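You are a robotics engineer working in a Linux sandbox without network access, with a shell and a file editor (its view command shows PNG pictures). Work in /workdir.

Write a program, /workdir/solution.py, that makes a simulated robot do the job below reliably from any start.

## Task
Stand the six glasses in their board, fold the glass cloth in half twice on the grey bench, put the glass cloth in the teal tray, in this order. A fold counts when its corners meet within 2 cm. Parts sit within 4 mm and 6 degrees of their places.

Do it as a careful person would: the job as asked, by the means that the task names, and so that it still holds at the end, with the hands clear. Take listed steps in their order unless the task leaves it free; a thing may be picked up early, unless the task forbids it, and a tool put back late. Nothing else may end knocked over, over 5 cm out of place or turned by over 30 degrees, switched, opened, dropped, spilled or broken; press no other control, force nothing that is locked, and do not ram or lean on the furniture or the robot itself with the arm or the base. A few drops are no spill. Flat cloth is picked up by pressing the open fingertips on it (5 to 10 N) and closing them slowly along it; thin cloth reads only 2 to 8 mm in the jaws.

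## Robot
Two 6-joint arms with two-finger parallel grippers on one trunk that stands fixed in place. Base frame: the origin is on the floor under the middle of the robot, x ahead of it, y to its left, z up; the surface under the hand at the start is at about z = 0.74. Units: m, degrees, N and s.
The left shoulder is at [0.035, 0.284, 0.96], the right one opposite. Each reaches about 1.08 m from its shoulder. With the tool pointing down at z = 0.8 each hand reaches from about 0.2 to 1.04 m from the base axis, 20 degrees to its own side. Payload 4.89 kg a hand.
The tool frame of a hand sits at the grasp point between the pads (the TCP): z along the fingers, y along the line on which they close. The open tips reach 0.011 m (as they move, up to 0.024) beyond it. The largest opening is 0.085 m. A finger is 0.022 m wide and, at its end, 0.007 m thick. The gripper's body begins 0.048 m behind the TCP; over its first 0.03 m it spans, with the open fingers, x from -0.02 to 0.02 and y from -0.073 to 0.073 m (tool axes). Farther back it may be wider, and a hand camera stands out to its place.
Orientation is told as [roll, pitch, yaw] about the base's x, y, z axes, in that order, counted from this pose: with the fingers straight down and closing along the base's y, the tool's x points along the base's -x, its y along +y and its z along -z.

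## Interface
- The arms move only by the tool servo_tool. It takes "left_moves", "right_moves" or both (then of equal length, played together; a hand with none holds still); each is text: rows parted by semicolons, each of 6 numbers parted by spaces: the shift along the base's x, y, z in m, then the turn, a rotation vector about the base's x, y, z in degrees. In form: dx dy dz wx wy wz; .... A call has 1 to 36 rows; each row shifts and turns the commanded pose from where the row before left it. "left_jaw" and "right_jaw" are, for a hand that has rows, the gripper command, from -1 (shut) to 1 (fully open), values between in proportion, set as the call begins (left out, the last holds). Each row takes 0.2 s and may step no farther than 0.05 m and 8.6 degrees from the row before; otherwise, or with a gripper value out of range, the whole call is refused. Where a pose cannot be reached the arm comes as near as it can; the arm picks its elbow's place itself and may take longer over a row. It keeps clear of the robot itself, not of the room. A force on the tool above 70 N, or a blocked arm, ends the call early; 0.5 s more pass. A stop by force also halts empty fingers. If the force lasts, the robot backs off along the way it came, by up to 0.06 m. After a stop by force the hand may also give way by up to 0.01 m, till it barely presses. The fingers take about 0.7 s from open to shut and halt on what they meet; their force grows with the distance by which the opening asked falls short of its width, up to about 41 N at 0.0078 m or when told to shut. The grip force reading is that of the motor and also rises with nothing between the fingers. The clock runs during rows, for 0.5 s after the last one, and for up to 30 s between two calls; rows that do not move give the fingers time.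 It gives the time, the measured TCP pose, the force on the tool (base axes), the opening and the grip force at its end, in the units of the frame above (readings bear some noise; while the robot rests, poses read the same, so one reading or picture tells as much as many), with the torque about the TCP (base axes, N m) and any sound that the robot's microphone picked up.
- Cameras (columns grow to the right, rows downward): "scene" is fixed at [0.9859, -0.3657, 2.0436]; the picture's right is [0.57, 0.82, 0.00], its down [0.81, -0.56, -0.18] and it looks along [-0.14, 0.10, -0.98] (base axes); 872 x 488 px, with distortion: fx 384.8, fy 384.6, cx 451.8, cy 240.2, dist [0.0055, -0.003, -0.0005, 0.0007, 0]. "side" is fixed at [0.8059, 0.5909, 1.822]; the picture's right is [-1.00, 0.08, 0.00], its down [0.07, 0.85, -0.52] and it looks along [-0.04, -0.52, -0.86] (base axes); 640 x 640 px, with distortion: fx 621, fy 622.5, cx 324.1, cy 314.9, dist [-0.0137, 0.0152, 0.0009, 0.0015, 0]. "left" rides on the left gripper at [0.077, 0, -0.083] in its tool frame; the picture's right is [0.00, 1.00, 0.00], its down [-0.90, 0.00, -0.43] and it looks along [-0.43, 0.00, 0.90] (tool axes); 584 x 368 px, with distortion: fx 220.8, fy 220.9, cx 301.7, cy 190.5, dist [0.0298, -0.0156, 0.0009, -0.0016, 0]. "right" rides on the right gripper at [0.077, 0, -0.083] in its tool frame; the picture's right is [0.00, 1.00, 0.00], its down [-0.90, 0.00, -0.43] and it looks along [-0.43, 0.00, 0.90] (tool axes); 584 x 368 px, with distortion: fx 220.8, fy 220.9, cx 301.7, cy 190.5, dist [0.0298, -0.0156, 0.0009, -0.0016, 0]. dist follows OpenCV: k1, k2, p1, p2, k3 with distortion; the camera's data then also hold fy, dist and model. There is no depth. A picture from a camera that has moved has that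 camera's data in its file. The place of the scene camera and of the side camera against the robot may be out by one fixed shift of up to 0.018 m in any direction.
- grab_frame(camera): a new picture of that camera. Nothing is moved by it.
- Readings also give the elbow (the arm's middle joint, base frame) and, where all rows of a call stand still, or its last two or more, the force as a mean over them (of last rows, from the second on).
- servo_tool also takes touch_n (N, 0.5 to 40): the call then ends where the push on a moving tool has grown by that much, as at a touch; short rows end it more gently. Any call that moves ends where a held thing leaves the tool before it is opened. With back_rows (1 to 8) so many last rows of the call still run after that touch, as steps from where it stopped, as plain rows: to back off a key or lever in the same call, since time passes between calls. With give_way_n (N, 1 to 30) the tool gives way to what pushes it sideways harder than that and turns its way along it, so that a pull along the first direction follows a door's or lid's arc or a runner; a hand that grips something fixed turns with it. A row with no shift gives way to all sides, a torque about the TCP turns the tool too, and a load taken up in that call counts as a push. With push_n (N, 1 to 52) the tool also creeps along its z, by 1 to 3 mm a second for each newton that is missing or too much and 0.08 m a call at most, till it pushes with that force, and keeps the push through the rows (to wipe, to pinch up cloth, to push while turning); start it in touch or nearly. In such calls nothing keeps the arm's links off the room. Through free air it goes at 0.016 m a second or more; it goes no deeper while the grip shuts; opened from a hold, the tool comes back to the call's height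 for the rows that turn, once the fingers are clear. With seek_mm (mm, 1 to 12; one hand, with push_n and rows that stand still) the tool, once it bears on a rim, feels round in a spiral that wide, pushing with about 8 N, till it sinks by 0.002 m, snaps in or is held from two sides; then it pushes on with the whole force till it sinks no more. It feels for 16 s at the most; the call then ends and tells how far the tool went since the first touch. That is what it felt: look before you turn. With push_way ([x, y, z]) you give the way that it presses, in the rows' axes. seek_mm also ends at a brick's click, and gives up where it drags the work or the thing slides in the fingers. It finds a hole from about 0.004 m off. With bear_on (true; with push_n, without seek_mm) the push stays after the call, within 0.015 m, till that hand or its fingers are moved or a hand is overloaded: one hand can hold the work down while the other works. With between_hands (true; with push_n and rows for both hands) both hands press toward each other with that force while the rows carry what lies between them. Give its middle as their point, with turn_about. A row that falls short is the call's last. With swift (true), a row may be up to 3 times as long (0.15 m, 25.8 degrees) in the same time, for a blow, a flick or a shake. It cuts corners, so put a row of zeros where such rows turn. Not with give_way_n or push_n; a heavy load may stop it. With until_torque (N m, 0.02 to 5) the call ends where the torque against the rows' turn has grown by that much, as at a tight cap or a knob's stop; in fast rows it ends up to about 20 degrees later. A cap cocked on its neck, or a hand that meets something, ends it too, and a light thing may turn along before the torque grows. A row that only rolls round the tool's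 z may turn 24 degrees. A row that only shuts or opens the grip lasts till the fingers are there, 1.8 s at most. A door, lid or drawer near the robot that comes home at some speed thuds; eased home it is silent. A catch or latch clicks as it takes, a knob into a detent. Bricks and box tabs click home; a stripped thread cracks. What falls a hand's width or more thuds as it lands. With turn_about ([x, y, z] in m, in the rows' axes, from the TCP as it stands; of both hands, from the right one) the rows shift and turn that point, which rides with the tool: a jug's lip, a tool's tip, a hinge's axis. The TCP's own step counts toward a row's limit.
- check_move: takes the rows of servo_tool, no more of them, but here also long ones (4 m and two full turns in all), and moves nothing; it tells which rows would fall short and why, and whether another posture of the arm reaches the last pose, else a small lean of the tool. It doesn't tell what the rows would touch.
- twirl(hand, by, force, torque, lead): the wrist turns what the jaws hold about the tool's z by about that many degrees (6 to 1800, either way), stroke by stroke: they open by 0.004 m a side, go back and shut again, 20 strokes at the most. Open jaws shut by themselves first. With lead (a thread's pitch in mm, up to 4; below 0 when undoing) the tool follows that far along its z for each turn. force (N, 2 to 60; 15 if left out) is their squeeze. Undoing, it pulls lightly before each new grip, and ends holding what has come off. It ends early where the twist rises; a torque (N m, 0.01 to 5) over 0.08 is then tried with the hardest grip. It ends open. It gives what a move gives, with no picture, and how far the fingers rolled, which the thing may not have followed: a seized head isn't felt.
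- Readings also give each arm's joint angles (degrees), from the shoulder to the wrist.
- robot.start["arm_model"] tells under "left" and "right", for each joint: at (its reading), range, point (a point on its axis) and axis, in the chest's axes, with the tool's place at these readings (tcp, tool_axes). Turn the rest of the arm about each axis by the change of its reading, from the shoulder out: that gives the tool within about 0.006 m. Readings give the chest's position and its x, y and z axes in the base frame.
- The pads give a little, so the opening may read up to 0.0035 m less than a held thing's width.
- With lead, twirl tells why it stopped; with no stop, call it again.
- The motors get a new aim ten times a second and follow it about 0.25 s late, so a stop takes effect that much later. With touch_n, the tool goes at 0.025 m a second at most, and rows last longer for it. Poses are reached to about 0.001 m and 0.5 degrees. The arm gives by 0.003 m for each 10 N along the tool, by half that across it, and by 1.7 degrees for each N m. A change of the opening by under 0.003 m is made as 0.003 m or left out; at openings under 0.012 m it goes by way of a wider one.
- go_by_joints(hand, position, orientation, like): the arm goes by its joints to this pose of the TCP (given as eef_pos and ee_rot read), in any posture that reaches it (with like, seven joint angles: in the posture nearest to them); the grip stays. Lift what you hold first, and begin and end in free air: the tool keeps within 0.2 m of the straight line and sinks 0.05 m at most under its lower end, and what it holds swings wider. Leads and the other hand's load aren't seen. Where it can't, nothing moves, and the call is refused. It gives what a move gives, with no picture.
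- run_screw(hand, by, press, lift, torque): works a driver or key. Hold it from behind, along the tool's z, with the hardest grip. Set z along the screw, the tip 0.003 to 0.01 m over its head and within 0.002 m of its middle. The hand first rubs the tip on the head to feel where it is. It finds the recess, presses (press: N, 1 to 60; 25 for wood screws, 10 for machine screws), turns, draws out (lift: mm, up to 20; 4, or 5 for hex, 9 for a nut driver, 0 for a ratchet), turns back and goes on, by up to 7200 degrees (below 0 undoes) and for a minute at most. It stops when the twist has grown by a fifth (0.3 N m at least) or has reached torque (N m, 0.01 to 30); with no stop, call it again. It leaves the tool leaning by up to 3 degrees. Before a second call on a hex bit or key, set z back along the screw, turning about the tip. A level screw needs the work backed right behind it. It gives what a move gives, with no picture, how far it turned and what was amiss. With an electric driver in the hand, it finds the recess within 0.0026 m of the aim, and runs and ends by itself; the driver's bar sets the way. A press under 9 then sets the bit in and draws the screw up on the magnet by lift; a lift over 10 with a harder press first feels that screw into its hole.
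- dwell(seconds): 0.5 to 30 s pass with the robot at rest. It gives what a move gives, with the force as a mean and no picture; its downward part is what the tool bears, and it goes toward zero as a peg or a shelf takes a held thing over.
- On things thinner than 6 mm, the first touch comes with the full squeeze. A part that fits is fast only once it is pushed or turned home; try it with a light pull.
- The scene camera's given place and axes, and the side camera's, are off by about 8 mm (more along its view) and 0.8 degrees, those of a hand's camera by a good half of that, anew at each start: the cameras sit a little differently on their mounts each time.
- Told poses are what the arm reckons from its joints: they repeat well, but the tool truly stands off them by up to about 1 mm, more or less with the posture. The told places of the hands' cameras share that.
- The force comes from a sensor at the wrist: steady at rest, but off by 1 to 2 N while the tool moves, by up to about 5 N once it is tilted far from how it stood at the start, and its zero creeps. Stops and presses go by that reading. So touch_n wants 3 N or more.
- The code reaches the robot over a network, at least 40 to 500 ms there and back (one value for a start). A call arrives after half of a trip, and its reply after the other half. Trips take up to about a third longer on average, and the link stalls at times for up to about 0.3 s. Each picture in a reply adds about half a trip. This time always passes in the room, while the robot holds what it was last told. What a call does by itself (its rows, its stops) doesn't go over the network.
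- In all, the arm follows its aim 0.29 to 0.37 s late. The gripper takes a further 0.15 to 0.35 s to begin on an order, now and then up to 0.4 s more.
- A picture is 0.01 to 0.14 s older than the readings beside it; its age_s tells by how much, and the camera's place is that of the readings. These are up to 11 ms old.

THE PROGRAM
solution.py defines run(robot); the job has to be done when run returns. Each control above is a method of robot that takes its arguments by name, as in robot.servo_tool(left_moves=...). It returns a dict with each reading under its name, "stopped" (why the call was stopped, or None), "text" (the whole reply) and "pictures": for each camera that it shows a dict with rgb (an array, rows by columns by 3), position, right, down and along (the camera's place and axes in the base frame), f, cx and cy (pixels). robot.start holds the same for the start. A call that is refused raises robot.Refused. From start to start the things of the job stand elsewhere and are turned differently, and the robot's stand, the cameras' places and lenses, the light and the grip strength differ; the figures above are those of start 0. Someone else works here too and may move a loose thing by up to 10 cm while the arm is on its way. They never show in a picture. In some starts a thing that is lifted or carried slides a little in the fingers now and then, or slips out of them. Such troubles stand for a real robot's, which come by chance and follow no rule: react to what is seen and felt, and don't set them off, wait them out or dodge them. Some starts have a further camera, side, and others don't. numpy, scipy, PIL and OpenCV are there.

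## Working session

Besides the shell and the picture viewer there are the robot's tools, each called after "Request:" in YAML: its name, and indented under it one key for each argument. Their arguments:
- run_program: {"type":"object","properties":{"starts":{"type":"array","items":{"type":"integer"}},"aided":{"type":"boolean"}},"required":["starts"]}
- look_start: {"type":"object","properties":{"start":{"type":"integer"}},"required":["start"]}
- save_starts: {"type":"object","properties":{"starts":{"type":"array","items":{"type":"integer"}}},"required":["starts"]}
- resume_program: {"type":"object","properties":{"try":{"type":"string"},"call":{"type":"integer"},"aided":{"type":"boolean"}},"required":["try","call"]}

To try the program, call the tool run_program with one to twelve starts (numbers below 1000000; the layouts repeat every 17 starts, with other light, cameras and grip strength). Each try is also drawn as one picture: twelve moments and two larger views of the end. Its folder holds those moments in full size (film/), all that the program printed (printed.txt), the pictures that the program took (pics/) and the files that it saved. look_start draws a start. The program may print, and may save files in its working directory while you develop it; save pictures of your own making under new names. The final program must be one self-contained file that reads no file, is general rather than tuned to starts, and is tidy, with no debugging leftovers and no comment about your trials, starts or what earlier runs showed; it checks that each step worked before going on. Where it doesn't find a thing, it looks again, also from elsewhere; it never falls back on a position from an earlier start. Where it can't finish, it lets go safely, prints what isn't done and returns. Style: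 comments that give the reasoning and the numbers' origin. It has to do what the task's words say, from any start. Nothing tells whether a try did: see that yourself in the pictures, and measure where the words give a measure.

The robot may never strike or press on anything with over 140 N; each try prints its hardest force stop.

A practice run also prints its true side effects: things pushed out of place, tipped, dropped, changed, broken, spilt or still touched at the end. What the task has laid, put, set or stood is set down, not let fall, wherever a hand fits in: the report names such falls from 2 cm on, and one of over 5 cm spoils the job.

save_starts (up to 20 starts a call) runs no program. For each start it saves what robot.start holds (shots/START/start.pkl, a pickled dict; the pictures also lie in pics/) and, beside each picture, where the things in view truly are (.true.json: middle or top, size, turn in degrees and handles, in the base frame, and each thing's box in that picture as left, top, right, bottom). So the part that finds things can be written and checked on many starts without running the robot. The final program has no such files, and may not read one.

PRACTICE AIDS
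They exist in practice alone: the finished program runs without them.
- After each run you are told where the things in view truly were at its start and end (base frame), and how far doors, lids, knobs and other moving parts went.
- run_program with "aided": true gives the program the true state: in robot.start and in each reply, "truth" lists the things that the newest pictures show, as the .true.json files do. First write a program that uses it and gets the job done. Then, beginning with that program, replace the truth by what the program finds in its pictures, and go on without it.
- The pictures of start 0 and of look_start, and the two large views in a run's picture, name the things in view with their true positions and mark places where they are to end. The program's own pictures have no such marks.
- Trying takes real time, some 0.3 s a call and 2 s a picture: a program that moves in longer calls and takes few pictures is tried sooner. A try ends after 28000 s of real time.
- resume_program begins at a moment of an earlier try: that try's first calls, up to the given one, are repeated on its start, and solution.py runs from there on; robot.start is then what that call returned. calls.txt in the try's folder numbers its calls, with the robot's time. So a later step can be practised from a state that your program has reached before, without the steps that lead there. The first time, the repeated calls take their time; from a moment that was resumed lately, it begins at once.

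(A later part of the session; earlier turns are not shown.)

```bash
cd /workdir && cat src/10_core.py src/20_cam.py src/40_glassplan.py
```

```text
import math

import cv2
import numpy as np
from scipy import ndimage
from scipy.optimize import least_squares
from scipy.spatial.transform import Rotation

HANDS = ("left", "right")
SIDE = {"left": 1.0, "right": -1.0}
OTHER = {"left": "right", "right": "left"}
TOP = 0.74                                  # the bench top, from the robot's description
OPEN = 0.085                                # largest opening
TOOL_DOWN = np.diag([-1.0, 1.0, -1.0])      # the tool's axes at roll = pitch = yaw = 0


class Trouble(Exception):
    """A step that cannot be done; the text says what is left undone."""


# ---------------------------------------------------------------- geometry

def norm(v):
    return float(np.linalg.norm(v))


def unit(v):
    v = np.asarray(v, float)
    return v / max(norm(v), 1e-9)


def heading(degrees):
    return np.array([math.cos(math.radians(degrees)), math.sin(math.radians(degrees))])


def bearing(v):
    return math.degrees(math.atan2(v[1], v[0]))


def across(v):
    return np.array([-v[1], v[0]])


def wrap(degrees, period=360.0):
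    return (degrees + period / 2) % period - period / 2


def at(xy, z):
    """Points of the plane (one or many) lifted to height z."""
    xy = np.asarray(xy, float)[..., :2]
    return np.concatenate([xy, np.broadcast_to(np.asarray(z, float), xy.shape[:-1])[..., None]], -1)


def pose(xy, z, yaw=0.0, pitch=0.0, roll=0.0):
    """A hand's pose: x, y, z, roll, pitch, yaw. The yaw is not wrapped: it tells which way round to turn."""
    return np.array([xy[0], xy[1], z, roll, pitch, yaw], float)


def axes(p):
    """The tool's axes (columns) at a pose."""
    return Rotation.from_euler("xyz", p[3:], degrees=True).as_matrix() @ TOOL_DOWN


def raised(p, dz):
    return p + np.array([0, 0, dz, 0, 0, 0])


def leaned(p, toward, degrees):
    """The pose tipped about its TCP so that the fingers swing toward a direction of the plane."""
    tip = Rotation.from_rotvec(at(-across(unit(toward)), 0.0) * math.radians(degrees))
    angles = (tip * Rotation.from_euler("xyz", p[3:], degrees=True)).as_euler("xyz", degrees=True)
    return np.r_[p[:3], angles[:2], p[5] + wrap(angles[2] - p[5])]


def rectangle(centre, along, size):
    """Corners, counter-clockwise, of a rectangle whose first side runs along a unit vector."""
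    signs = np.array([(1, 1), (-1, 1), (-1, -1), (1, -1)]) * np.array(size[:2]) / 2
    return np.asarray(centre)[:2] + signs[:, :1] * along + signs[:, 1:] * across(along)


# ---------------------------------------------------------------- the arms

class Linkage:
    """Reach of one arm in the posture that it starts in, from the link lengths in arm_model."""

    def __init__(self, hand, start):
        model = start["arm_model"][hand]
        points = np.array(model["point"]) + start["chest position"]
        self.side = SIDE[hand]
        self.base = points[0]
        lift_axis = np.array(model["axis"][1])
        upper = points[3] - points[1]
        self.span = norm(upper - lift_axis * (upper @ lift_axis)) + norm(points[4] - points[3])
        self.offset = abs((points[5] - self.base) @ lift_axis)
        to_tcp = np.array(model["tcp"]) + start["chest position"] - points[5]
        self.tool = abs(to_tcp @ np.array(model["axis"][6]))
        self.knuckle = math.sqrt(to_tcp @ to_tcp - self.tool ** 2)

    def solve(self, p):
        """Spare reach (m), bearing of the arm's plane and place of the first wrist joint at a pose."""
        z = axes(p)[:, 2]
        wrist = p[:3] - self.tool * z
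        out = (wrist - self.base)[:2]
        turn = bearing(out) + self.side * math.degrees(math.asin(min(1.0, self.offset / norm(out))))
        normal = at(across(heading(turn)), 0.0)
        joint = wrist - self.knuckle * unit(np.cross(z, normal)) + self.side * self.offset * normal
        return self.span - norm(joint - self.base), turn, joint

    def reaches(self, p, spare=0.012):
        """True if the elbow stays a little bent and the last joint within 170 of its 175 degrees."""
        left_over, turn, _ = self.solve(p)
        return left_over >= spare and abs(p[5] - turn) <= 170.0

    def eased(self, p):
        """The pose, with the fingers swung outward as far as it takes to reach it."""
        out = (p[:3] - self.base)[:2]
        for degrees in range(0, 62, 2):
            q = leaned(p, out, degrees)
            if self.solve(q)[0] >= 0.02:
                break
        return q


class Arms:
    """Moves both hands along way points and keeps the newest readings."""

    def __init__(self, robot):
        self.robot = robot
        self.reading = robot.start
        self.linkage = {h: Linkage(h, robot.start) for h in HANDS}
        self.aim = {h: self.measured(h, 0.0) for h in HANDS}

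    def measured(self, hand, near_yaw=None):
        p = np.array(list(self.reading[hand + "_eef_pos"]) + list(self.reading[hand + "_ee_rot"]), float)
        near_yaw = self.aim[hand][5] if near_yaw is None else near_yaw
        p[5] = near_yaw + wrap(p[5] - near_yaw)
        return p

    def width(self, hand):
        return self.reading[hand + "_grip_width"]

    def force(self, hand):
        return np.array(self.reading.get(hand + "_mean force", self.reading[hand + "_contact_force"]))

    def go(self, ways, speed=0.22, opening=None, wait=0, ramp=1, **options):
        """Moves the hands through their way points together; returns why it was stopped, or None.

        ways maps a hand to one pose or a list of poses (lists of equal length). speed is in m/s,
        opening (m, by hand) is set as the move begins, wait adds so many rows at rest, and the speed
        builds up and dies down over ramp rows, which keeps what is carried from swinging.
        """
        tracks = {h: np.vstack([self.aim[h], np.reshape(w, (-1, 6))]) for h, w in ways.items()}
        # A row lasts 0.2 s and may hold 0.05 m and 8.6 degrees; 7.5 leaves room for turns about two axes.
        legs = np.max([np.maximum(np.linalg.norm(np.diff(t[:, :3], axis=0), axis=1) / (0.2 * min(speed, 0.24)),
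                                  np.linalg.norm(np.diff(t[:, 3:], axis=0), axis=1) / 7.5)
                       for t in tracks.values()], axis=0)
        knots = np.concatenate([[0.0], np.cumsum(legs + 1e-9)])
        pace = np.ones(0)
        while pace.sum() < knots[-1] - 1e-6:
            row = np.arange(1, len(pace) + 2)
            pace = np.minimum(1.0, np.minimum(row, row[::-1]) / (ramp + 1))
        marks = np.concatenate([[0.0], np.cumsum(pace) / max(pace.sum(), 1e-9) * knots[-1],
                                [knots[-1]] * (wait if len(pace) else max(wait, 1))])
        poses = {h: np.stack([np.interp(marks, knots, t[:, k]) for k in range(6)], 1) for h, t in tracks.items()}
        jaws = {h + "_jaw": float(np.clip(2 * w / OPEN - 1, -1, 1)) for h, w in (opening or {}).items()}
        for first in range(0, len(marks) - 1, 36):
            part = {h: p[first:first + 37] for h, p in poses.items()}
            rows = {h + "_moves": self.rows(p) for h, p in part.items()}
            self.reading = self.robot.servo_tool(**rows, **jaws, **options)
            stopped = self.reading["stopped"]
            for h, p in part.items():
                self.aim[h] = p[-1].copy()
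                if stopped or "push_n" in options:
                    # The robot has put the commanded pose where the tool got to, less the arm's give
                    # of 0.3 mm for each newton.
                    self.aim[h][:3] = self.measured(h)[:3]
                    self.aim[h][2] -= 0.0003 * max(0.0, self.force(h)[2])
                    if stopped and np.ptp(p[:, 3:], axis=0).max() > 0.1:
                        self.aim[h][3:] = self.measured(h)[3:]
            if stopped:
                return stopped
            jaws = {}
        return None

    @staticmethod
    def rows(poses):
        turns = Rotation.from_euler("xyz", poses[:, 3:], degrees=True)
        steps = np.hstack([np.diff(poses[:, :3], axis=0), (turns[1:] * turns[:-1].inv()).as_rotvec(degrees=True)])
        return ";".join(" ".join("%.6f" % v for v in step) for step in steps)

    def grip(self, opening, wait=5, **options):
        """Sets the opening of the hands named, at rest."""
        return self.go({h: self.aim[h] for h in opening}, opening=opening, wait=wait, **options)

    def resync(self, hands=HANDS):
        """Takes the resting pose in free air as the commanded one, so that errors do not add up."""
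        for h in hands:
            self.aim[h] = self.measured(h)


# ---------------------------------------------------------------- the cameras

class View:
    """One picture with its camera. mount corrects the told place: a shift and a turn in the camera's axes."""

    def __init__(self, name, picture, mount):
        self.name = name
        self.rgb = np.asarray(picture["rgb"])[..., :3].astype(np.float32)
        self.size = np.array(self.rgb.shape[1::-1])
        self.focal = np.array([picture["f"], picture.get("fy", picture["f"])], float)
        self.centre = np.array([picture["cx"], picture["cy"]], float)
        self.dist = np.array(picture.get("dist", np.zeros(5)), float)
        self.told_place = np.array(picture["position"], float)
        told = np.stack([picture["right"], picture["down"], picture["along"]], 1)
        self.told_axes = Rotation.from_matrix(told).as_matrix()
        self.set_mount(mount)

    def set_mount(self, mount):
        self.place = self.told_place + self.told_axes @ mount[:3]
        self.axes = self.told_axes @ Rotation.from_rotvec(mount[3:]).as_matrix()

    def project(self, points):
        """Pixels of points; those behind the camera or far outside its field go off the picture."""
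        q = (np.asarray(points, float) - self.place) @ self.axes
        depth = np.maximum(q[..., 2], 1e-6)
        x, y = q[..., 0] / depth, q[..., 1] / depth
        r2 = x * x + y * y
        k1, k2, p1, p2, k3 = self.dist
        s = np.minimum(r2, 3.0)
        radial = 1 + s * (k1 + s * (k2 + s * k3))
        pixel = np.stack([x * radial + 2 * p1 * x * y + p2 * (r2 + 2 * x * x),
                          y * radial + p1 * (r2 + 2 * y * y) + 2 * p2 * x * y], -1) * self.focal + self.centre
        return np.where((r2 < 6.0)[..., None], pixel, -1000.0)

    def rays(self, pixels):
        pixels = np.asarray(pixels, float)
        flat = ((pixels - self.centre) / self.focal).reshape(-1, 1, 2)
        flat = cv2.undistortPoints(flat, np.eye(3), self.dist).reshape(pixels.shape)
        return at(flat, 1.0) @ self.axes.T

    def on_plane(self, pixels, z):
        """Where the rays of pixels meet the level plane at height z."""
        ray = self.rays(pixels)
        return self.place[:2] + ray[..., :2] * (z - self.place[2]) / np.minimum(ray[..., 2:], -1e-3)

    def sample(self, image, pixels):
        """Values of an image of this view at pixels; zero off the picture."""
        pixels = np.asarray(pixels, np.float32)
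        flat = pixels.reshape(-1, 2)
        count = len(flat)
        flat = np.vstack([flat, np.zeros((-count % 1024, 2), np.float32)]).reshape(-1, 1024, 2)
        got = cv2.remap(np.asarray(image, np.float32), flat, None, cv2.INTER_LINEAR)
        return got.reshape((-1,) + image.shape[2:])[:count].reshape(pixels.shape[:-1] + image.shape[2:])


class Grid:
    """Square cells on a level plane; an image on it has x down its rows and y along its columns."""

    def __init__(self, low, high, cell):
        self.low, self.cell = np.array(low, float), cell
        self.shape = tuple(np.ceil((np.array(high) - self.low) / cell).astype(int))
        self.xy = np.moveaxis(np.indices(self.shape), 0, -1) * cell + self.low

    def index(self, xy):
        return (np.asarray(xy)[..., :2] - self.low) / self.cell

    def read(self, image, xy, outside=0.0):
        where = np.moveaxis(self.index(xy), -1, 0)
        got = ndimage.map_coordinates(np.asarray(image, np.float32), where.reshape(2, -1), order=1, cval=outside)
        return got.reshape(where.shape[1:])

    def outline(self, mask):
        """The border of the largest patch of a mask, as points of the plane, counter-clockwise."""
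        borders = cv2.findContours(mask.astype(np.uint8), cv2.RETR_EXTERNAL, cv2.CHAIN_APPROX_NONE)[0]
        return max(borders, key=cv2.contourArea)[:, 0, ::-1] * self.cell + self.low

    def fill(self, polygon):
        mask = np.zeros(self.shape, np.uint8)
        cv2.fillPoly(mask, [np.round(self.index(polygon)[:, ::-1] * 16).astype(np.int32)], 1, shift=4)
        return mask.astype(bool)


# ---------------------------------------------------------------- planning the glasses

def box_points(x, y, z, step=0.006):
    """Points that fill a box, given as three (low, high) pairs."""
    ticks = [np.linspace(a, b, max(2, math.ceil((b - a) / step) + 1)) for a, b in (x, y, z)]
    return np.stack(np.meshgrid(*ticks), -1).reshape(-1, 3)


def hand_points(opening):
    """The hand as points in the tool's axes: the description's sizes, the rest judged from pictures."""
    half = opening / 2
    finger = np.vstack([box_points((-0.011, 0.011), (half, half + 0.008), (0.010, 0.022)),
                        box_points((-0.011, 0.011), (half, half + 0.013), (-0.016, 0.010)),
                        box_points((-0.014, 0.014), (half, half + 0.024), (-0.030, -0.016)),
                        box_points((-0.020, 0.020), (half - 0.01, half + 0.034), (-0.048, -0.030), 0.01)])
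    return np.vstack([finger, finger * [1, -1, 1],
                      box_points((-0.02, 0.02), (-0.073, 0.073), (-0.078, -0.048), 0.012),
                      box_points((-0.04, 0.04), (-0.06, 0.06), (-0.13, -0.078), 0.015),
                      box_points((0.052, 0.102), (-0.025, 0.025), (-0.11, -0.063), 0.012)])


def clearance(p, points, glasses):
    """Least distance between the hand at a pose and standing glasses (x, y, rim height)."""
    if not len(glasses):
        return 1.0
    glasses = np.asarray(glasses)
    world = p[:3] + points @ axes(p).T
    aside = np.linalg.norm(world[:, None, :2] - glasses[:, :2], axis=2) - 0.023
    above = world[:, None, 2] - glasses[:, 2]
    return float(np.maximum(aside, above).min())


def glass_pose(xy, foot, yaw, lean):
    """The hand's pose with a glass's rim 4 mm behind the TCP, which leaves 26 mm of pad below the rim."""
    p = pose(xy, foot + 0.06, yaw, lean)
    p[:3] += 0.004 * axes(p)[:, 2]
    return p


def glass_yaws(linkage, xy, foot, lean, others, opening, lift):
    """The yaws at which the hand reaches a glass here and lift above, each with its clearance."""
    points = hand_points(opening)
    found = []
    for yaw in np.arange(-200.0, 180.0, 5.0):
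        p = glass_pose(xy, foot, yaw, lean)
        if linkage.reaches(p, 0.006) and linkage.reaches(raised(p, lift), 0.006):
            found.append((yaw, clearance(p, points, others)))
    return found
```

```bash
cd /workdir && cat dev/cl.py dev/x.py dev/aid.py
```

```text
def tip(w): return float(np.interp(w,[0,0.02,0.043,0.066,0.085],[0.0240,0.0236,0.0217,0.017,0.011]))
def corners(robot,cam='side',tag=''):
    robot.grab_frame(camera=cam); c=robot.T['glass cloth']; C=np.array(c['own_corners'])
    print(tag,'[%d] t=%.0f real=%.0f'%(robot.n,robot.t,time.time()-robot.t0),C.tolist(),'open',c['lies_open'],'top',c['top_z'],{k:v for k,v in c.items() if k not in('name','centre','corners','own_corners','lies_open','top_z','box')} or '',flush=True); return C
def near_yaw(y,ref=0,period=180): return ref+wrap(y-ref,period)
def arm_yaw(A,h,xy,direction):
    return near_yaw(bearing(direction),bearing(np.array(xy[:2])-A.linkage[h].base[:2])+8*SIDE[h],360)
def pinch_pose(A,h,xy,yaw,w,z=TOP):
    for pt in (0,-5,5,-10,10,-15,15,-20,20,-25,25,-30,30):
        p=pose(xy,z+0.005+0.011*abs(math.sin(math.radians(pt))),yaw,pt); p[:3]-=tip(w)*axes(p)[:,2]
        if A.linkage[h].reaches(p) and A.linkage[h].reaches(raised(p,0.05)): break
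    return p
def pinch(A,spots,w=0.035,push=8,z=TOP):
    """spots: hand->(xy,yaw)"""
    P={h:pinch_pose(A,h,s[0],s[1],w,z) for h,s in spots.items()}
    A.go({h:[A.linkage[h].eased(pose(A.aim[h],max(A.aim[h][2],0.84),A.aim[h][5])),raised(p,0.07),raised(p,0.02),raised(p,-0.002)] for h,p in P.items()},opening={h:w for h in P})
    for k in range(3):
        A.go({h:A.aim[h] for h in P},wait=4,push_n=push)
        if min(A.force(h)[2] for h in P)>0.7*push: break
    A.grip({h:0 for h in P},wait=1,push_n=push); print('  shut',[(h,'%.4f %.1f %.4f'%(A.measured(h)[2],A.force(h)[2],A.width(h))) for h in P],A.reading['t'])
def halve(robot,A,spots,depth,O,u,w=0.035,slide=0.03,push=8,z=TOP,z0=TOP,tag='',turn=0):
    pinch(A,spots,w,push,z0); corners(robot,list(spots)[0],tag+' pinched')
    mid=np.mean([s[0] for s in spots.values()],0); n=across(heading(bearing(u)-turn))
    offs={h:(s[0]-mid)@n for h,s in spots.items()}
    W=lay_way(A,offs,{h:s[1]+turn for h,s in spots.items()},O,u,depth,0.005,slide,z)
    A.go({h:raised(A.aim[h],depth+0.015) for h in spots},speed=0.15,ramp=3,wait=1); corners(robot,tag=tag+' up'); robot.grab_frame(camera='scene'); print([A.width(h) for h in spots])
    if z>TOP: A.go({h:raised(A.aim[h],0.04) for h in spots})
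    A.go({h:[raised(w[0],0.03*(z>TOP)),w[0]] for h,w in W.items()},speed=0.12,ramp=4,wait=2)
    A.go({h:w[1:] for h,w in W.items()},speed=0.1,ramp=2); corners(robot,tag=tag+' laid')
    let_go(A,list(spots),u,0.024); A.resync(); return corners(robot,tag=tag+' free')
class Room:
    def __init__(s,T):
        s.g=g=Grid([0.2,-0.9],[1.35,0.8],0.005)
        b=T['grey bench']; bench=g.fill(rectangle(b['top'],heading(b['yaw']),b['size'])); s.edge=b['top'][0]-0.34
        t=T['linen tray']; tray=g.fill(rectangle(t['top'],heading(t['yaw']+90),(0.30,0.23)))
        d=T['tasting board']; board=g.fill(rectangle(d['centre'],heading(d['yaw']),d['size']))
        sd=lambda f:(ndimage.distance_transform_edt(f)-ndimage.distance_transform_edt(~f))*g.cell
        s.bench,s.tray,s.board=sd(bench),sd(~tray),sd(~board)
        s.free=np.minimum(np.minimum(s.bench,s.tray),s.board-0.02); s.loose=np.minimum(np.minimum(s.bench,s.tray+0.12),s.board-0.02)
    def plan(s,bearings,flat,loose,hands,prefer=0):
        X=np.stack(np.meshgrid(np.arange(0.48,1.0,0.01),np.arange(-0.35,0.45,0.01)),-1).reshape(-1,2); best=[]
        for b in bearings:
            u=heading(b); F=np.array([u,across(u)])
            m1=s.g.read(s.free,X[:,None]+flat@F,-1).min(1); m2=s.g.read(s.loose,X[:,None]+loose@F,-1).min(1); m=np.minimum(m1,m2)
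            c=sum(np.maximum(0,np.linalg.norm(X+np.array(st)@F-[0.06,0.42*SIDE[h]],axis=1)-lim) for h,st,lim in hands)
            sc=np.minimum(m,0.03)+0.1*np.minimum(m,0.08)-c-0.0001*abs(wrap(b-prefer))-0.005*abs(X[:,1]); k=sc.argmax(); best.append((sc[k],X[k],u,m1[k],m2[k],c[k]))
        r=max(best,key=lambda b:b[0]); print('  plan',r[1],round(bearing(r[2])),'margins %.3f %.3f reach %.3f'%r[3:]); return r[1],r[2]
def patch(s0,s1,t0,t1): return box_points((s0,s1),(t0,t1),(0,0),0.03)[::2,:2]
def by_tip(A,h,xy,z,yaw):
    p=A.linkage[h].eased(pose(xy,z+0.024,yaw)); p[:3]=at(xy,z)-0.024*axes(p)[:,2]; return p
def lay_way(A,offs,yaws,O,u,L,h_end,slide,z=TOP):
    t=np.linspace(0,1,16)**2; x=t*(L-h_end+0.012); c=slide*(1.35*(1-np.exp(-x/0.022))-0.35*t-1); pts=list(zip(x-0.012+c,L+0.012-x))
    return {h:[by_tip(A,h,O+offs[h]*across(u)+d*u,z+hh,yaws[h]) for d,hh in pts] for h in offs}
def stretch(A,lim,f=1.5):
    u=unit(A.aim['left'][:3]-A.aim['right'][:3]); u6=np.r_[u,0,0,0]; A.go({h:A.aim[h] for h in HANDS},wait=3); f0=(A.force('right')-A.force('left'))@u/2; log=[]
    span=lambda:norm(sum(SIDE[h]*(A.aim[h][:3]+0.024*axes(A.aim[h])[:,2]) for h in HANDS)); d=span()
    while d<lim:
        A.go({'left':A.aim['left']+0.004*u6,'right':A.aim['right']-0.004*u6},wait=2,ramp=0)
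        t=(A.force('right')-A.force('left'))@u/2-f0; d=span(); log.append('%.3f:%.1f'%(d,t))
        if t>f: break
    print('  stretch',log); return d-max(t,0)*0.002
def handlook(robot,A,h,target,yaw,dist=0.25):
    A.go({h:A.linkage[h].eased(look_pose(target,dist,yaw))},opening={h:OPEN}); robot.grab_frame(camera=h)
def up_to(A,W,z,speed=0.2):
    A.go({h:[raised(A.aim[h],0.08),A.linkage[h].eased(pose((A.aim[h]+w[0])/2,z,(A.aim[h][5]+w[0][5])/2)),w[0]] for h,w in W.items()},speed=speed,ramp=5,wait=2)
def let_go(A,hands,u,w=0.03):
    A.grip({h:w for h in hands},wait=2)
    A.go({h:[A.aim[h]+np.r_[0.025*u,0.008,0,0,0],A.aim[h]+np.r_[0.04*u,0.09,0,0,0]] for h in hands},speed=0.12)
def to_flaps(robot,A,room):
    C=corners(robot,'scene','heap'); m=np.array(robot.T['glass cloth']['centre'])
    u=unit((m-C[3])[:2]); y=near_yaw(bearing(u))
    pinch(A,{'right':(C[3,:2]+0.02*u,y)})
    O,u=room.plan(range(-130,-60,10),patch(-0.03,0.12,-0.07,0.07),patch(-0.16,0.30,-0.08,0.08),[('left',(0,0),0.8),('right',(-0.12,0),0.88),('right',(0.45,0),0.85)],-90)
    W=lay_way(A,{'right':0},{'right':90},O,u,0.50,0.2,0.12); up_to(A,W,1.25); corners(robot,tag='hang')
    A.go({h:w[1:] for h,w in W.items()},speed=0.15,ramp=3); C=corners(robot,tag='tail')
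    u=unit(A.aim['right'][:2]-C[1,:2]); y=near_yaw(bearing(u),-50)
    handlook(robot,A,'left',C[1],y); pinch(A,{'left':(C[1,:2]+0.02*u,y)})
    O,u=room.plan(range(150,215,10),patch(-0.02,0.08,-0.12,0.12),np.vstack([patch(-0.06,0.1,-0.13,0.13),patch(0.2,0.28,-0.25,0.25)]),[(h,(s,-SIDE[h]*t),l) for h in HANDS for s,t,l in((-0.06,0.24,0.9),(0,-0.09,0.9))],180)
    n=-across(u); yw={'left':bearing(-n),'right':bearing(n)}
    W=lay_way(A,{h:-SIDE[h]*0.23 for h in HANDS},yw,O,u,0.24,0.02,0.04); up_to(A,W,1.03); corners(robot,tag='diag')
    A.go({h:w[1:] for h,w in W.items()},speed=0.13,ramp=3); C=corners(robot,tag='flaps'); return u
def to_flat(robot,A,room,u,keep,k,width,depth):
    free=OTHER[keep]
    let_go(A,[free],unit(A.aim[free][:2]-A.aim[keep][:2])); C=corners(robot,tag='freed'); assert C[:,2].min()>0.735
    y=near_yaw(bearing(u),0); handlook(robot,A,free,C[k],y); A.resync([free])
    b=unit(unit(C[1,:2]-C[k,:2])+unit(C[3,:2]-C[k,:2])); pinch(A,{free:(C[k,:2]+0.02*b,near_yaw(bearing(b),-45*SIDE[free]))})
    O,u=room.plan(range(135,230,5),patch(0,depth-0.02,-width/2,width/2),patch(-0.05,depth,-width/2,width/2),[(h,(-0.05,-SIDE[h]*width/2),0.92) for h in HANDS],180)
    n=-across(u); yw={'left':bearing(-n)+45,'right':bearing(n)-45}
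    W=lay_way(A,{h:-SIDE[h]*(width/2-0.035) for h in HANDS},yw,O,u,depth-0.015,0.005,0.05); up_to(A,W,TOP+depth)
    d=stretch(A,width+0.01); corners(robot,tag='edge')
    W=lay_way(A,{h:-SIDE[h]*(d/2-0.004) for h in HANDS},yw,O,u,depth-0.015,0.005,0.05)
    A.go({h:w[1:] for h,w in W.items()},speed=0.13,ramp=3); C=corners(robot,tag='laid')
    let_go(A,HANDS,u); A.go({h:pose((0.45,0.33*SIDE[h]),1.0,-40*SIDE[h]) for h in HANDS}); corners(robot,tag='flat')
    robot.grab_frame(camera='left'); robot.grab_frame(camera='right'); robot.grab_frame(camera='scene')
def brief(robot,tag,cam='side'):
    robot.grab_frame(camera=cam); c=robot.T['glass cloth']; C=np.array(c['own_corners']); D=np.round((C-C.mean(0))*1000).astype(int)
    print('%-10s [%d] x%s y%s z%s max %.0f top %.3f'%(tag,robot.n,D[:,0],D[:,1],D[:,2],1000*max(norm(C[i]-C[j]) for i in range(4) for j in range(i)),c['top_z']),C.mean(0).round(3),flush=True); return C
def rolled(p,u,a):
    t=p[:3]+0.024*axes(p)[:,2]; q=leaned(p,-u,a); q[:3]=t-0.024*axes(q)[:,2]; return q
def turn_over(robot,A,h,S,E,yaw,w=0.03,margin=0.007,roll=35):
    """S, E: points on the two end edges"""
    u=unit(E-S); g=S+(margin+w/2)*u; pinch(A,{h:(g,yaw)},w); brief(robot,'pinched',h)
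    e=E-(margin+w)*u; W=[]
    for t in np.linspace(0,1,13)[1:]:
        W.append(rolled(by_tip(A,h,g+(e-g)*(0.5-0.5*math.cos(math.pi*t)+t)/2,TOP+0.010*t+0.11*math.sin(math.pi*t),yaw),u,roll*t))
    A.go({h:W[:6]},speed=0.13,ramp=2); brief(robot,'mid'); A.go({h:W[6:]},speed=0.1,ramp=2); brief(robot,'over')
    p=A.aim[h].copy(); A.go({h:raised(p,0.006)},opening={h:0.022},wait=3); brief(robot,'open')
    A.go({h:[p+np.r_[0.05*u,0.004,0,0,0],p+np.r_[0.08*u,0.05,0,0,0]]},speed=0.08); A.resync([h]); return brief(robot,'swept')

def run(robot):
    robot=Spy(robot); A=Arms(robot); C=corners(robot,'scene'); h='right'
    a=unit(C[0,:2]-C[3,:2]); n=across(a)
    A.go({'left':pose((0.5,0.45),1.0,0)})
    turn_over(robot,A,h,C[2:,:2].mean(0)+0.05*n,C[:2,:2].mean(0)+0.05*n,bearing(-n))
    A.go({'right':look_pose((0.66,0.06,0.74),0.22,90,row=0)},opening={'right':OPEN}); robot.grab_frame(camera='right')


import time, json
np.set_printoptions(precision=4,suppress=True,linewidth=200)
class Spy:
    """dev only: passes calls on, keeps the truth, logs"""
    def __init__(s,r):
        s.r=r; s.start=r.start; s.Refused=r.Refused; s.T={}; s.note(r.start); s.t0=time.time(); s.n=0; s.verbose=False; s.t=0
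    def note(s,o):
        if o.get('truth'):
            s.last=o['truth']
            for t in o['truth']: s.T[t['name']]=t
    def __getattr__(s,n):
        f=getattr(s.r,n)
        def g(**k):
            o=f(**k); s.note(o); s.n+=1; s.t=o.get('t') or s.t
            if o.get('stopped') and 'as much as was asked' not in o['stopped']: print('   [%d t=%.1f]'%(s.n,s.t),'STOP',o['stopped'][:110])
            snd=[l for l in o.get('text','').split('\n') if 'sound' in l or 'heard' in l or 'short' in l or 'could not' in l]
            if snd: print('   [%d]'%s.n,snd)
            return o
        return g
    def things(s,name): return [t for t in s.last if t['name']==name]
def look_pose(target,dist,yaw,pitch=0,row=-0.3,col=0.0):
    p=pose((0,0),0,yaw,pitch); R=axes(p)
    d=unit(np.array([-0.43,0,0.90])+row*np.array([-0.90,0,-0.43])+col*np.array([0,1.,0]))
    p[:3]=np.array(target)-R@(np.array([0.077,0,-0.083])+dist*d); return p
```

View /workdir/start0/pics/000_scene.png

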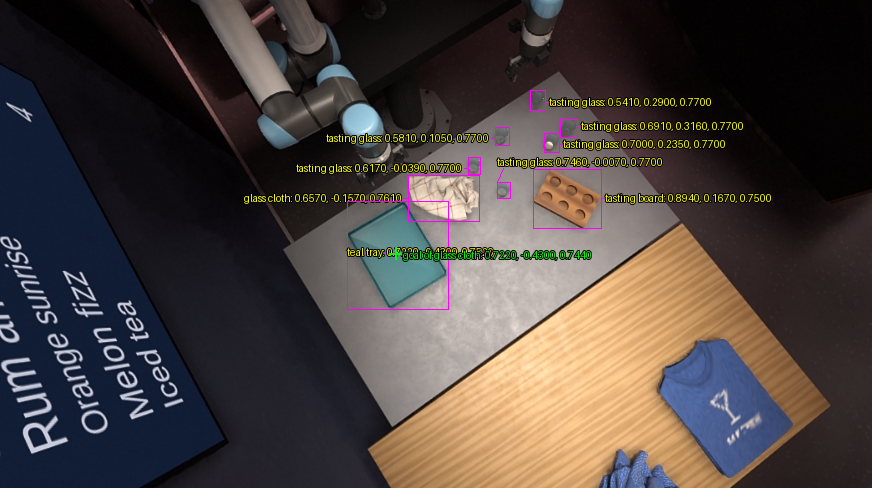

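```bash
cd /workdir && cat dev/lib.py dev/show.py dev/mont.py dev/mock.py dev/qg.py; ls runs/019_start0 runs/019_start0/pics; python3 -c "
import json
d=json.load(open('shots/0/pics/000_scene.true.json'))
print(json.dumps(d)[:3500])"
```

```text
import glob,json,pickle,os,sys
_src=''.join(open(f).read() for f in sorted(glob.glob('/workdir/src/[0-8]*.py')))
exec(compile(_src,'ALLSRC','exec'))
np.set_printoptions(precision=4,suppress=True,linewidth=160)
def loadpic(f):
    p=json.load(open(f[:-4]+'.json')); p['rgb']=cv2.imread(f)[...,::-1].copy(); return p
def loadview(f,mount=None):
    return View(f[:-4].split('_')[-1],loadpic(f),np.zeros(6) if mount is None else mount)
def truth(s):
    T={}; G=[]
    for c in ('scene','side','left','right'):
        for t in json.load(open(f'/workdir/shots/{s%17}/pics/000_{c}.true.json'))['things']:
            if t['name']=='tasting glass':
                if t['centre'] not in G: G.append(t['centre'])
            else: T[t['name']]=t
    T['glasses']=np.array(G); return T
def save(f,img): cv2.imwrite('/workdir/pics/'+f,np.clip(img,0,255).astype(np.uint8)[...,::-1] if img.ndim==3 else np.clip(img,0,255).astype(np.uint8))
def tile(ims,cols):
    ims=[np.dstack([i]*3) if i.ndim==2 else i for i in ims]
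    H=max(i.shape[0] for i in ims); W=max(i.shape[1] for i in ims); rows=(len(ims)+cols-1)//cols
    M=np.zeros((rows*H,cols*W,3),np.float32)
    for k,i in enumerate(ims): M[k//cols*H:k//cols*H+i.shape[0],k%cols*W:k%cols*W+i.shape[1]]=i
    return M
"""dev: show.py run first cols [size]: montage of a run's pictures from number first on (side cropped)"""
import glob,cv2,numpy as np,sys,os
run=glob.glob('/workdir/runs/'+sys.argv[1]+'*')[0]; sel=sys.argv[2]; cols=int(sys.argv[3]); S=int(sys.argv[4]) if len(sys.argv)>4 else 400
f=sorted(glob.glob(run+'/pics/*.png'),key=lambda x:int(os.path.basename(x).split('_')[0])); n=lambda x:int(os.path.basename(x).split('_')[0])
f=[x for x in f if (n(x)>=int(sel[:-1]) if sel.endswith('-') else str(n(x)) in sel.split(','))]
ims=[]
for x in f:
    i=cv2.imread(x)
    i=i[110:510,190:590] if 'side' in x else i[:,108:476] if 'scene' not in x else i[20:370,330:680]
    i=cv2.resize(i,(S,S),interpolation=cv2.INTER_CUBIC); cv2.putText(i,os.path.basename(x)[:-4],(3,14),0,0.5,(0,255,255)); ims.append(i)
ims+=[ims[0]*0]*(-len(ims)%cols)
cv2.imwrite('/workdir/pics/m.png',np.vstack([np.hstack(ims[k:k+cols]) for k in range(0,len(ims),cols)])); print([os.path.basename(x) for x in f])
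import sys,cv2,numpy as np,os
# mont.py out cols scale files...
out,cols,sc=sys.argv[1],int(sys.argv[2]),float(sys.argv[3]); fs=sys.argv[4:]
ims=[]
for f in fs:
    i=cv2.imread(f); i=cv2.resize(i,None,fx=sc,fy=sc,interpolation=cv2.INTER_AREA if sc<1 else cv2.INTER_CUBIC)
    cv2.putText(i,os.path.basename(f)[:-4],(4,14),0,0.5,(0,255,255),1); ims.append(i)
H=max(i.shape[0] for i in ims); W=max(i.shape[1] for i in ims)
rows=(len(ims)+cols-1)//cols
M=np.zeros((rows*H,cols*W,3),np.uint8)
for k,i in enumerate(ims): M[k//cols*H:k//cols*H+i.shape[0],k%cols*W:k%cols*W+i.shape[1]]=i
cv2.imwrite(out,M)
"""dev: kinematic stand-in, to catch plain errors. usage: python3 dev/mock.py [start]"""
import sys,pickle,json,runpy,numpy as np
from scipy.spatial.transform import Rotation as R
sys.path.insert(0,'/workdir/dev')
s=int(sys.argv[1]) if len(sys.argv)>1 else 0
class Mock:
    class Refused(Exception): pass
    def __init__(m):
        m.start=pickle.load(open(f'/workdir/shots/{s}/start.pkl','rb')); T=[]
        for c in ('scene',): T+=json.load(open(f'/workdir/shots/{s}/pics/000_{c}.true.json'))['things']
        m.start['truth']=T; m.o=dict(m.start); m.o['stopped']=None; m.n=0
    def servo_tool(m,**k):
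        o=dict(m.o); n=0
        for h in('left','right'):
            if h+'_moves' in k:
                rows=np.array([[float(v) for v in r.split()] for r in k[h+'_moves'].split(';')]); assert len(rows)<=36; n=len(rows)
                assert np.linalg.norm(rows[:,:3],axis=1).max()<=0.0501*(3 if k.get('swift') else 1) and np.linalg.norm(rows[:,3:],axis=1).max()<=8.6*(3 if k.get('swift') else 1),rows
                r=R.from_euler('xyz',o[h+'_ee_rot'],degrees=True)
                for w in rows[:,3:]: r=R.from_rotvec(w,degrees=True)*r
                o[h+'_eef_pos']=list(np.array(o[h+'_eef_pos'])+rows[:,:3].sum(0)); o[h+'_ee_rot']=list(r.as_euler('xyz',degrees=True))
                if h+'_jaw' in k: o[h+'_grip_width']=max(0.002,(k[h+'_jaw']+1)/2*0.085)
        o['t']+=0.2*n+0.6; m.o=o; m.n+=1; assert m.n<3000; return o
    def dwell(m,seconds): m.o['t']+=seconds; return m.o
    def grab_frame(m,camera): return dict(pictures={camera:m.start['pictures'][camera]},truth=m.start['truth'],stopped=None,text='')
runpy.run_path('/workdir/solution.py')['run'](Mock())

def quick_glasses(robot,A):
    """dev: aided, low carry; ignores failures"""
    L=A.linkage['left']; h='left'
    A.go({'right':pose((0.45,-0.45),1.05),'left':pose((0.45,0.45),1.05)}); robot.grab_frame(camera='scene')
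    G=[np.array(t['centre'][:2]) for t in robot.things('tasting glass')]
    bd=robot.T['tasting board']; c=np.array(bd['centre'][:2]); u=heading(bd['yaw'])
    H=[c+i*0.064*u+j*0.032*across(u) for i in(-1,0,1) for j in(-1,1)]
    H.sort(key=lambda p:-norm(p-L.base[:2])); placed=[]; fails=0
    while H and G and fails<4:
        hole=H[0]
        g=min(G,key=lambda p:norm(p-c)); G=[p for p in G if p is not g]
        best=None
        for lean in (0,-8,-15,15,20,25,30,35,40,45):
            ys=[(y,cl) for y,cl in glass_yaws(L,hole,0.748,lean,placed,0.053,0.03) if cl>0.004]
            ps=[(y,cl) for y,cl in glass_yaws(L,g,0.74,lean,[at(p,0.8) for p in G]+placed,0.066,0.06) if cl>0.004]
            if ys and ps:
                best=min(((abs(y-y2)+abs(y2-A.aim[h][5])*0.5-10000*min(cl,0.01)-10000*min(cl2,0.01),y,y2,cl,cl2) for y,cl in ys for y2,cl2 in ps)); break
        if best is None: print('NO PLAN',hole); hole=np.array([c[0]-0.1,c[1]+0.17+0.06*fails]); H[0]=hole; G.append(g); fails+=1; continue
        _,yp,yg,cl,cl2=best
        pg=glass_pose(g,0.74,yg,lean)
        A.go({h:[pose(A.aim[h],max(0.87,A.aim[h][2]),A.aim[h][5],A.aim[h][4]),raised(pg,0.075),raised(pg,0.05)]},opening={h:0.066},wait=1)
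        for k in range(4):
            robot.grab_frame(camera=h)
            tg=min(robot.things('tasting glass'),key=lambda t:norm(np.array(t['centre'][:2])-g))
            d=norm(np.array(tg['centre'][:2])-g)
            if d>0.002: print('MOVED',k,g,tg['centre'],robot.t)
            elif k: break
            g=np.array(tg['centre'][:2]); pg=glass_pose(g,0.74,yg,lean); A.go({h:raised(pg,0.035 if d<0.002 else 0.05)},wait=2)
        A.go({h:pg},speed=0.12)
        A.grip({h:0.036},wait=3)
        ph=glass_pose(hole,0.748,yp,lean)
        st=A.go({h:[raised(pg,0.03),raised(ph,0.022)]},speed=0.15) if A.width(h)>0.04 else 'missed'
        if st or A.width(h)<0.04:
            fails+=1; at_=A.measured(h); A.go({h:raised(A.aim[h],0.1)},opening={h:0.066},wait=3); robot.grab_frame(camera=h)
            tg=min(robot.things('tasting glass'),key=lambda t:norm(np.array(t['centre'][:2])-at_[:2])); print('LOST',st,'from',g,'to',hole,'at',at_[:3],tg)
            if tg['tilt']<3 and tg['centre'][2]<0.772: G.append(np.array(tg['centre'][:2]))
            continue
        robot.grab_frame(camera=h); tg=min(robot.things('tasting glass'),key=lambda t:norm(np.array(t['centre'][:2])-hole))
        e=np.array(tg['centre'])-at(hole,0.80)
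        if norm(e)>0.002 or tg['tilt']>1: print('INHAND',e,tg['tilt'])
        if norm(np.array(robot.T['tasting board']['centre'][:2])-c)>0.002: print('BOARD MOVED',c,robot.T['tasting board'])
        A.go({h:raised(ph,-0.004)},speed=0.03,ramp=0,touch_n=4)
        A.grip({h:0.053},wait=2)
        A.go({h:raised(A.aim[h],0.05)}); A.resync([h])
        placed.append(at(hole,0.806)); H.pop(0)
    A.go({h:[raised(A.aim[h],0.08),pose((0.45,0.45),1.05)]}); robot.grab_frame(camera='scene')
    print('GLASSES DONE call',robot.n,robot.t,time.time()-robot.t0,[(t['centre'][2],t['tilt']) for t in robot.things('tasting glass')])
runs/019_start0:
calls.txt
film
film.png
pics
printed.txt
solution.py

runs/019_start0/pics:
163_scene.json
163_scene.png
168_right.json
168_right.png
171_side.json
171_side.png
172_scene.json
172_scene.png
175_side.json
175_side.png
178_side.json
178_side.png
181_right.json
181_right.png
{"time_s": 0.0, "things": [{"name": "tasting board", "centre": [0.894, 0.167, 0.75], "size": [0.196, 0.132, 0.02], "yaw": -154.0, "tilt": 0, "foot_top_z": [0.74, 0.76], "box": [533, 169, 601, 228]}, {"name": "tasting glass", "centre": [0.617, -0.039, 0.77], "size": [0.046, 0.045, 0.06], "yaw": -131.0, "tilt": 0, "foot_top_z": [0.74, 0.8], "box": [468, 157, 480, 174]}, {"name": "tasting glass", "centre": [0.7, 0.235, 0.77], "size": [0.046, 0.045, 0.06], "yaw": 172.0, "tilt": 0, "foot_top_z": [0.74, 0.8], "box": [544, 133, 559, 152]}, {"name": "tasting glass", "centre": [0.541, 0.29, 0.77], "size": [0.046, 0.045, 0.06], "yaw": -137.0, "tilt": 0, "foot_top_z": [0.74, 0.8], "box": [530, 90, 545, 110]}, {"name": "tasting glass", "centre": [0.581, 0.105, 0.77], "size": [0.046, 0.045, 0.06], "yaw": -35.0, "tilt": 0, "foot_top_z": [0.74, 0.8], "box": [495, 127, 509, 145]}, {"name":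 "tasting glass", "centre": [0.691, 0.316, 0.77], "size": [0.046, 0.045, 0.06], "yaw": -8.0, "tilt": 0, "foot_top_z": [0.74, 0.8], "box": [560, 119, 577, 137]}, {"name": "tasting glass", "centre": [0.746, -0.007, 0.77], "size": [0.046, 0.045, 0.06], "yaw": -59.0, "tilt": 0, "foot_top_z": [0.74, 0.8], "box": [497, 182, 510, 198]}, {"name": "glass cloth", "centre": [0.657, -0.157, 0.761], "corners": [[0.507, -0.246, 0.744], [0.601, -0.283, 0.751], [0.756, -0.163, 0.756], [0.655, -0.058, 0.755]], "top_z": 0.8, "own_corners": [[0.655, -0.058, 0.755], [0.741, -0.105, 0.742], [0.697, -0.145, 0.794], [0.507, -0.246, 0.744]], "lies_open": 0.26, "box": [408, 175, 479, 221]}, {"name": "grey bench", "top": [0.83, -0.15, 0.74], "size": [1.18, 0.68], "yaw": -90.0}, {"name": "linen tray", "top": [0.722, -0.43, 0.744], "size": [0.224, 0.294], "yaw": -93.0}, {"name": "teal tray", "centre": [0.722, -0.43, 0.752], "size": [0.23, 0.3, 0.025], "yaw": -93.0, "tilt": 0, "foot_top_z": [0.74, 0.765], "box": [347, 201, 448, 309]}]}
```

```bash
cd /workdir && cat runs/019_start0/printed.txt | cut -c1-220; cat runs/020_start0/printed.txt | cut -c1-200; sed -n '/^def run/,/^$/p' runs/019_start0/solution.py; sed -n '/^def run/,/^$/p' runs/020_start0/solution.py; tail -12 runs/019_start0/calls.txt | cut -c1-150
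```

```text
 [1] t=0 real=2 [[0.722, 0.153, 0.742], [0.717, 0.151, 0.741], [0.711, -0.282, 0.748], [0.721, -0.28, 0.747]] open 0.5 top 0.757 
  shut [('right', '0.7660 8.7 0.0028')] 235.5
fold2 pinched [6] t=236 real=38 [[0.727, 0.135, 0.742], [0.722, 0.133, 0.741], [0.719, -0.262, 0.748], [0.729, -0.26, 0.747]] open 0.45 top 0.786 
fold2 up [8] t=239 real=61 [[0.733, -0.067, 0.766], [0.728, -0.064, 0.765], [0.725, -0.076, 0.764], [0.725, -0.083, 0.767]] open 0.07 top 0.979 
[0.0028]
fold2 laid [12] t=247 real=109 [[0.739, 0.044, 0.741], [0.734, 0.03, 0.743], [0.734, 0.026, 0.741], [0.739, 0.01, 0.745]] open 0.25 top 0.787 
fold2 free [15] t=251 real=122 [[0.737, 0.033, 0.741], [0.732, 0.022, 0.743], [0.734, 0.017, 0.741], [0.741, 0.001, 0.745]] open 0.26 top 0.771 
gaps [12. 16.  6. 32. 23. 18.]
roll45 up  [2] x[ 5  3 -2 -8] y[ 1  5 -1 -5] z[ 5  1 -2 -4] max 17 top 0.969 [0.734 0.094 0.759]
roll45     [4] x[ 10   2  -1 -12] y[ 5  6 -3 -8] z[-1  1 -1 -1] max 26 top 0.771 [0.742 0.026 0.742]
long up    [6] x[ 8  3 -2 -8] y[ 1  4 -1 -3] z[ 1  0 -2 -1] max 17 top 0.977 [0.739 0.152 0.762]
long       [8] x[ 6  4 -7 -2] y[  8   5   0 -12] z[1 0 0 0] max 22 top 0.771 [0.745 0.021 0.741]
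roll45long up [10] x[  5   4   3 -11] y[ 1  2 -2 -1] z[ 6  1  0 -7] max 21 top 0.969 [0.737 0.146 0.759]
roll45long [12] x[ 10   3   0 -13] y[-1  2 -3  1] z[ 1  2 -1 -1] max 23 top 0.772 [0.75  0.029 0.742]
fast up    [14] x[ 6  2  0 -8] y[ 3  4 -3 -5] z[ 2  0 -1 -2] max 17 top 0.974 [0.74  0.092 0.76 ]
fast       [16] x[ 8  1 -4 -7] y[ 5  5 -2 -8] z[ 1  1  0 -1] max 19 top 0.781 [0.744 0.028 0.742]
def run(robot):
    robot=Spy(robot); A=Arms(robot); C=corners(robot,'scene')
    a=unit(C[0,:2]-C[3,:2]); n=across(a); m=C[:,:2].mean(0)+0.07*n
    A.go({'left':pose((0.5,0.4),1.0,0)})
    C=halve(robot,A,{'right':(m,bearing(-n))},0.203,np.array([0.66,0.04]),heading(-90),turn=wrap(-90-bearing(-a)),tag='fold2',slide=0.06)
    gaps(C)
    A.go({'right':look_pose((0.66,-0.06,0.74),0.25,90)},opening={'right':OPEN}); robot.grab_frame(camera='right')
def run(robot):
    robot=Spy(robot); A=Arms(robot); h='right'; u=heading(-90); y=A.aim[h][5]
    for tag,a,slide,sp in (('roll45',45,0.06,0.1),('long',0,0.12,0.1),('roll45long',45,0.11,0.1),('fast',0,0.06,0.24)):
        W=[rolled(p,u,a) for p in lay_way(A,{h:0},{h:y},np.array([0.66,0.03]),u,0.203,0.012 if a else 0.005,slide)[h]]
        A.go({h:[pose((0.66,-0.05),0.98,y),W[0]]},speed=0.12,ramp=3,wait=3); brief(robot,tag+' up')
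        A.go({h:W[1:]},speed=sp,ramp=1); brief(robot,tag)
135 235.6 s grab_frame
136 238.8 s servo_tool
137 238.8 s grab_frame
138 239.0 s grab_frame
139 242.6 s servo_tool
140 247.3 s servo_tool
141 247.4 s grab_frame
142 249.0 s servo_tool
143 250.9 s servo_tool
144 251.0 s grab_frame
145 254.6 s servo_tool
146 254.7 s grab_frame
```

```bash
cd /workdir && python3 dev/show.py 019 0- 4 380
```

```text
['163_scene.png', '168_right.png', '171_side.png', '172_scene.png', '175_side.png', '178_side.png', '181_right.png']
```

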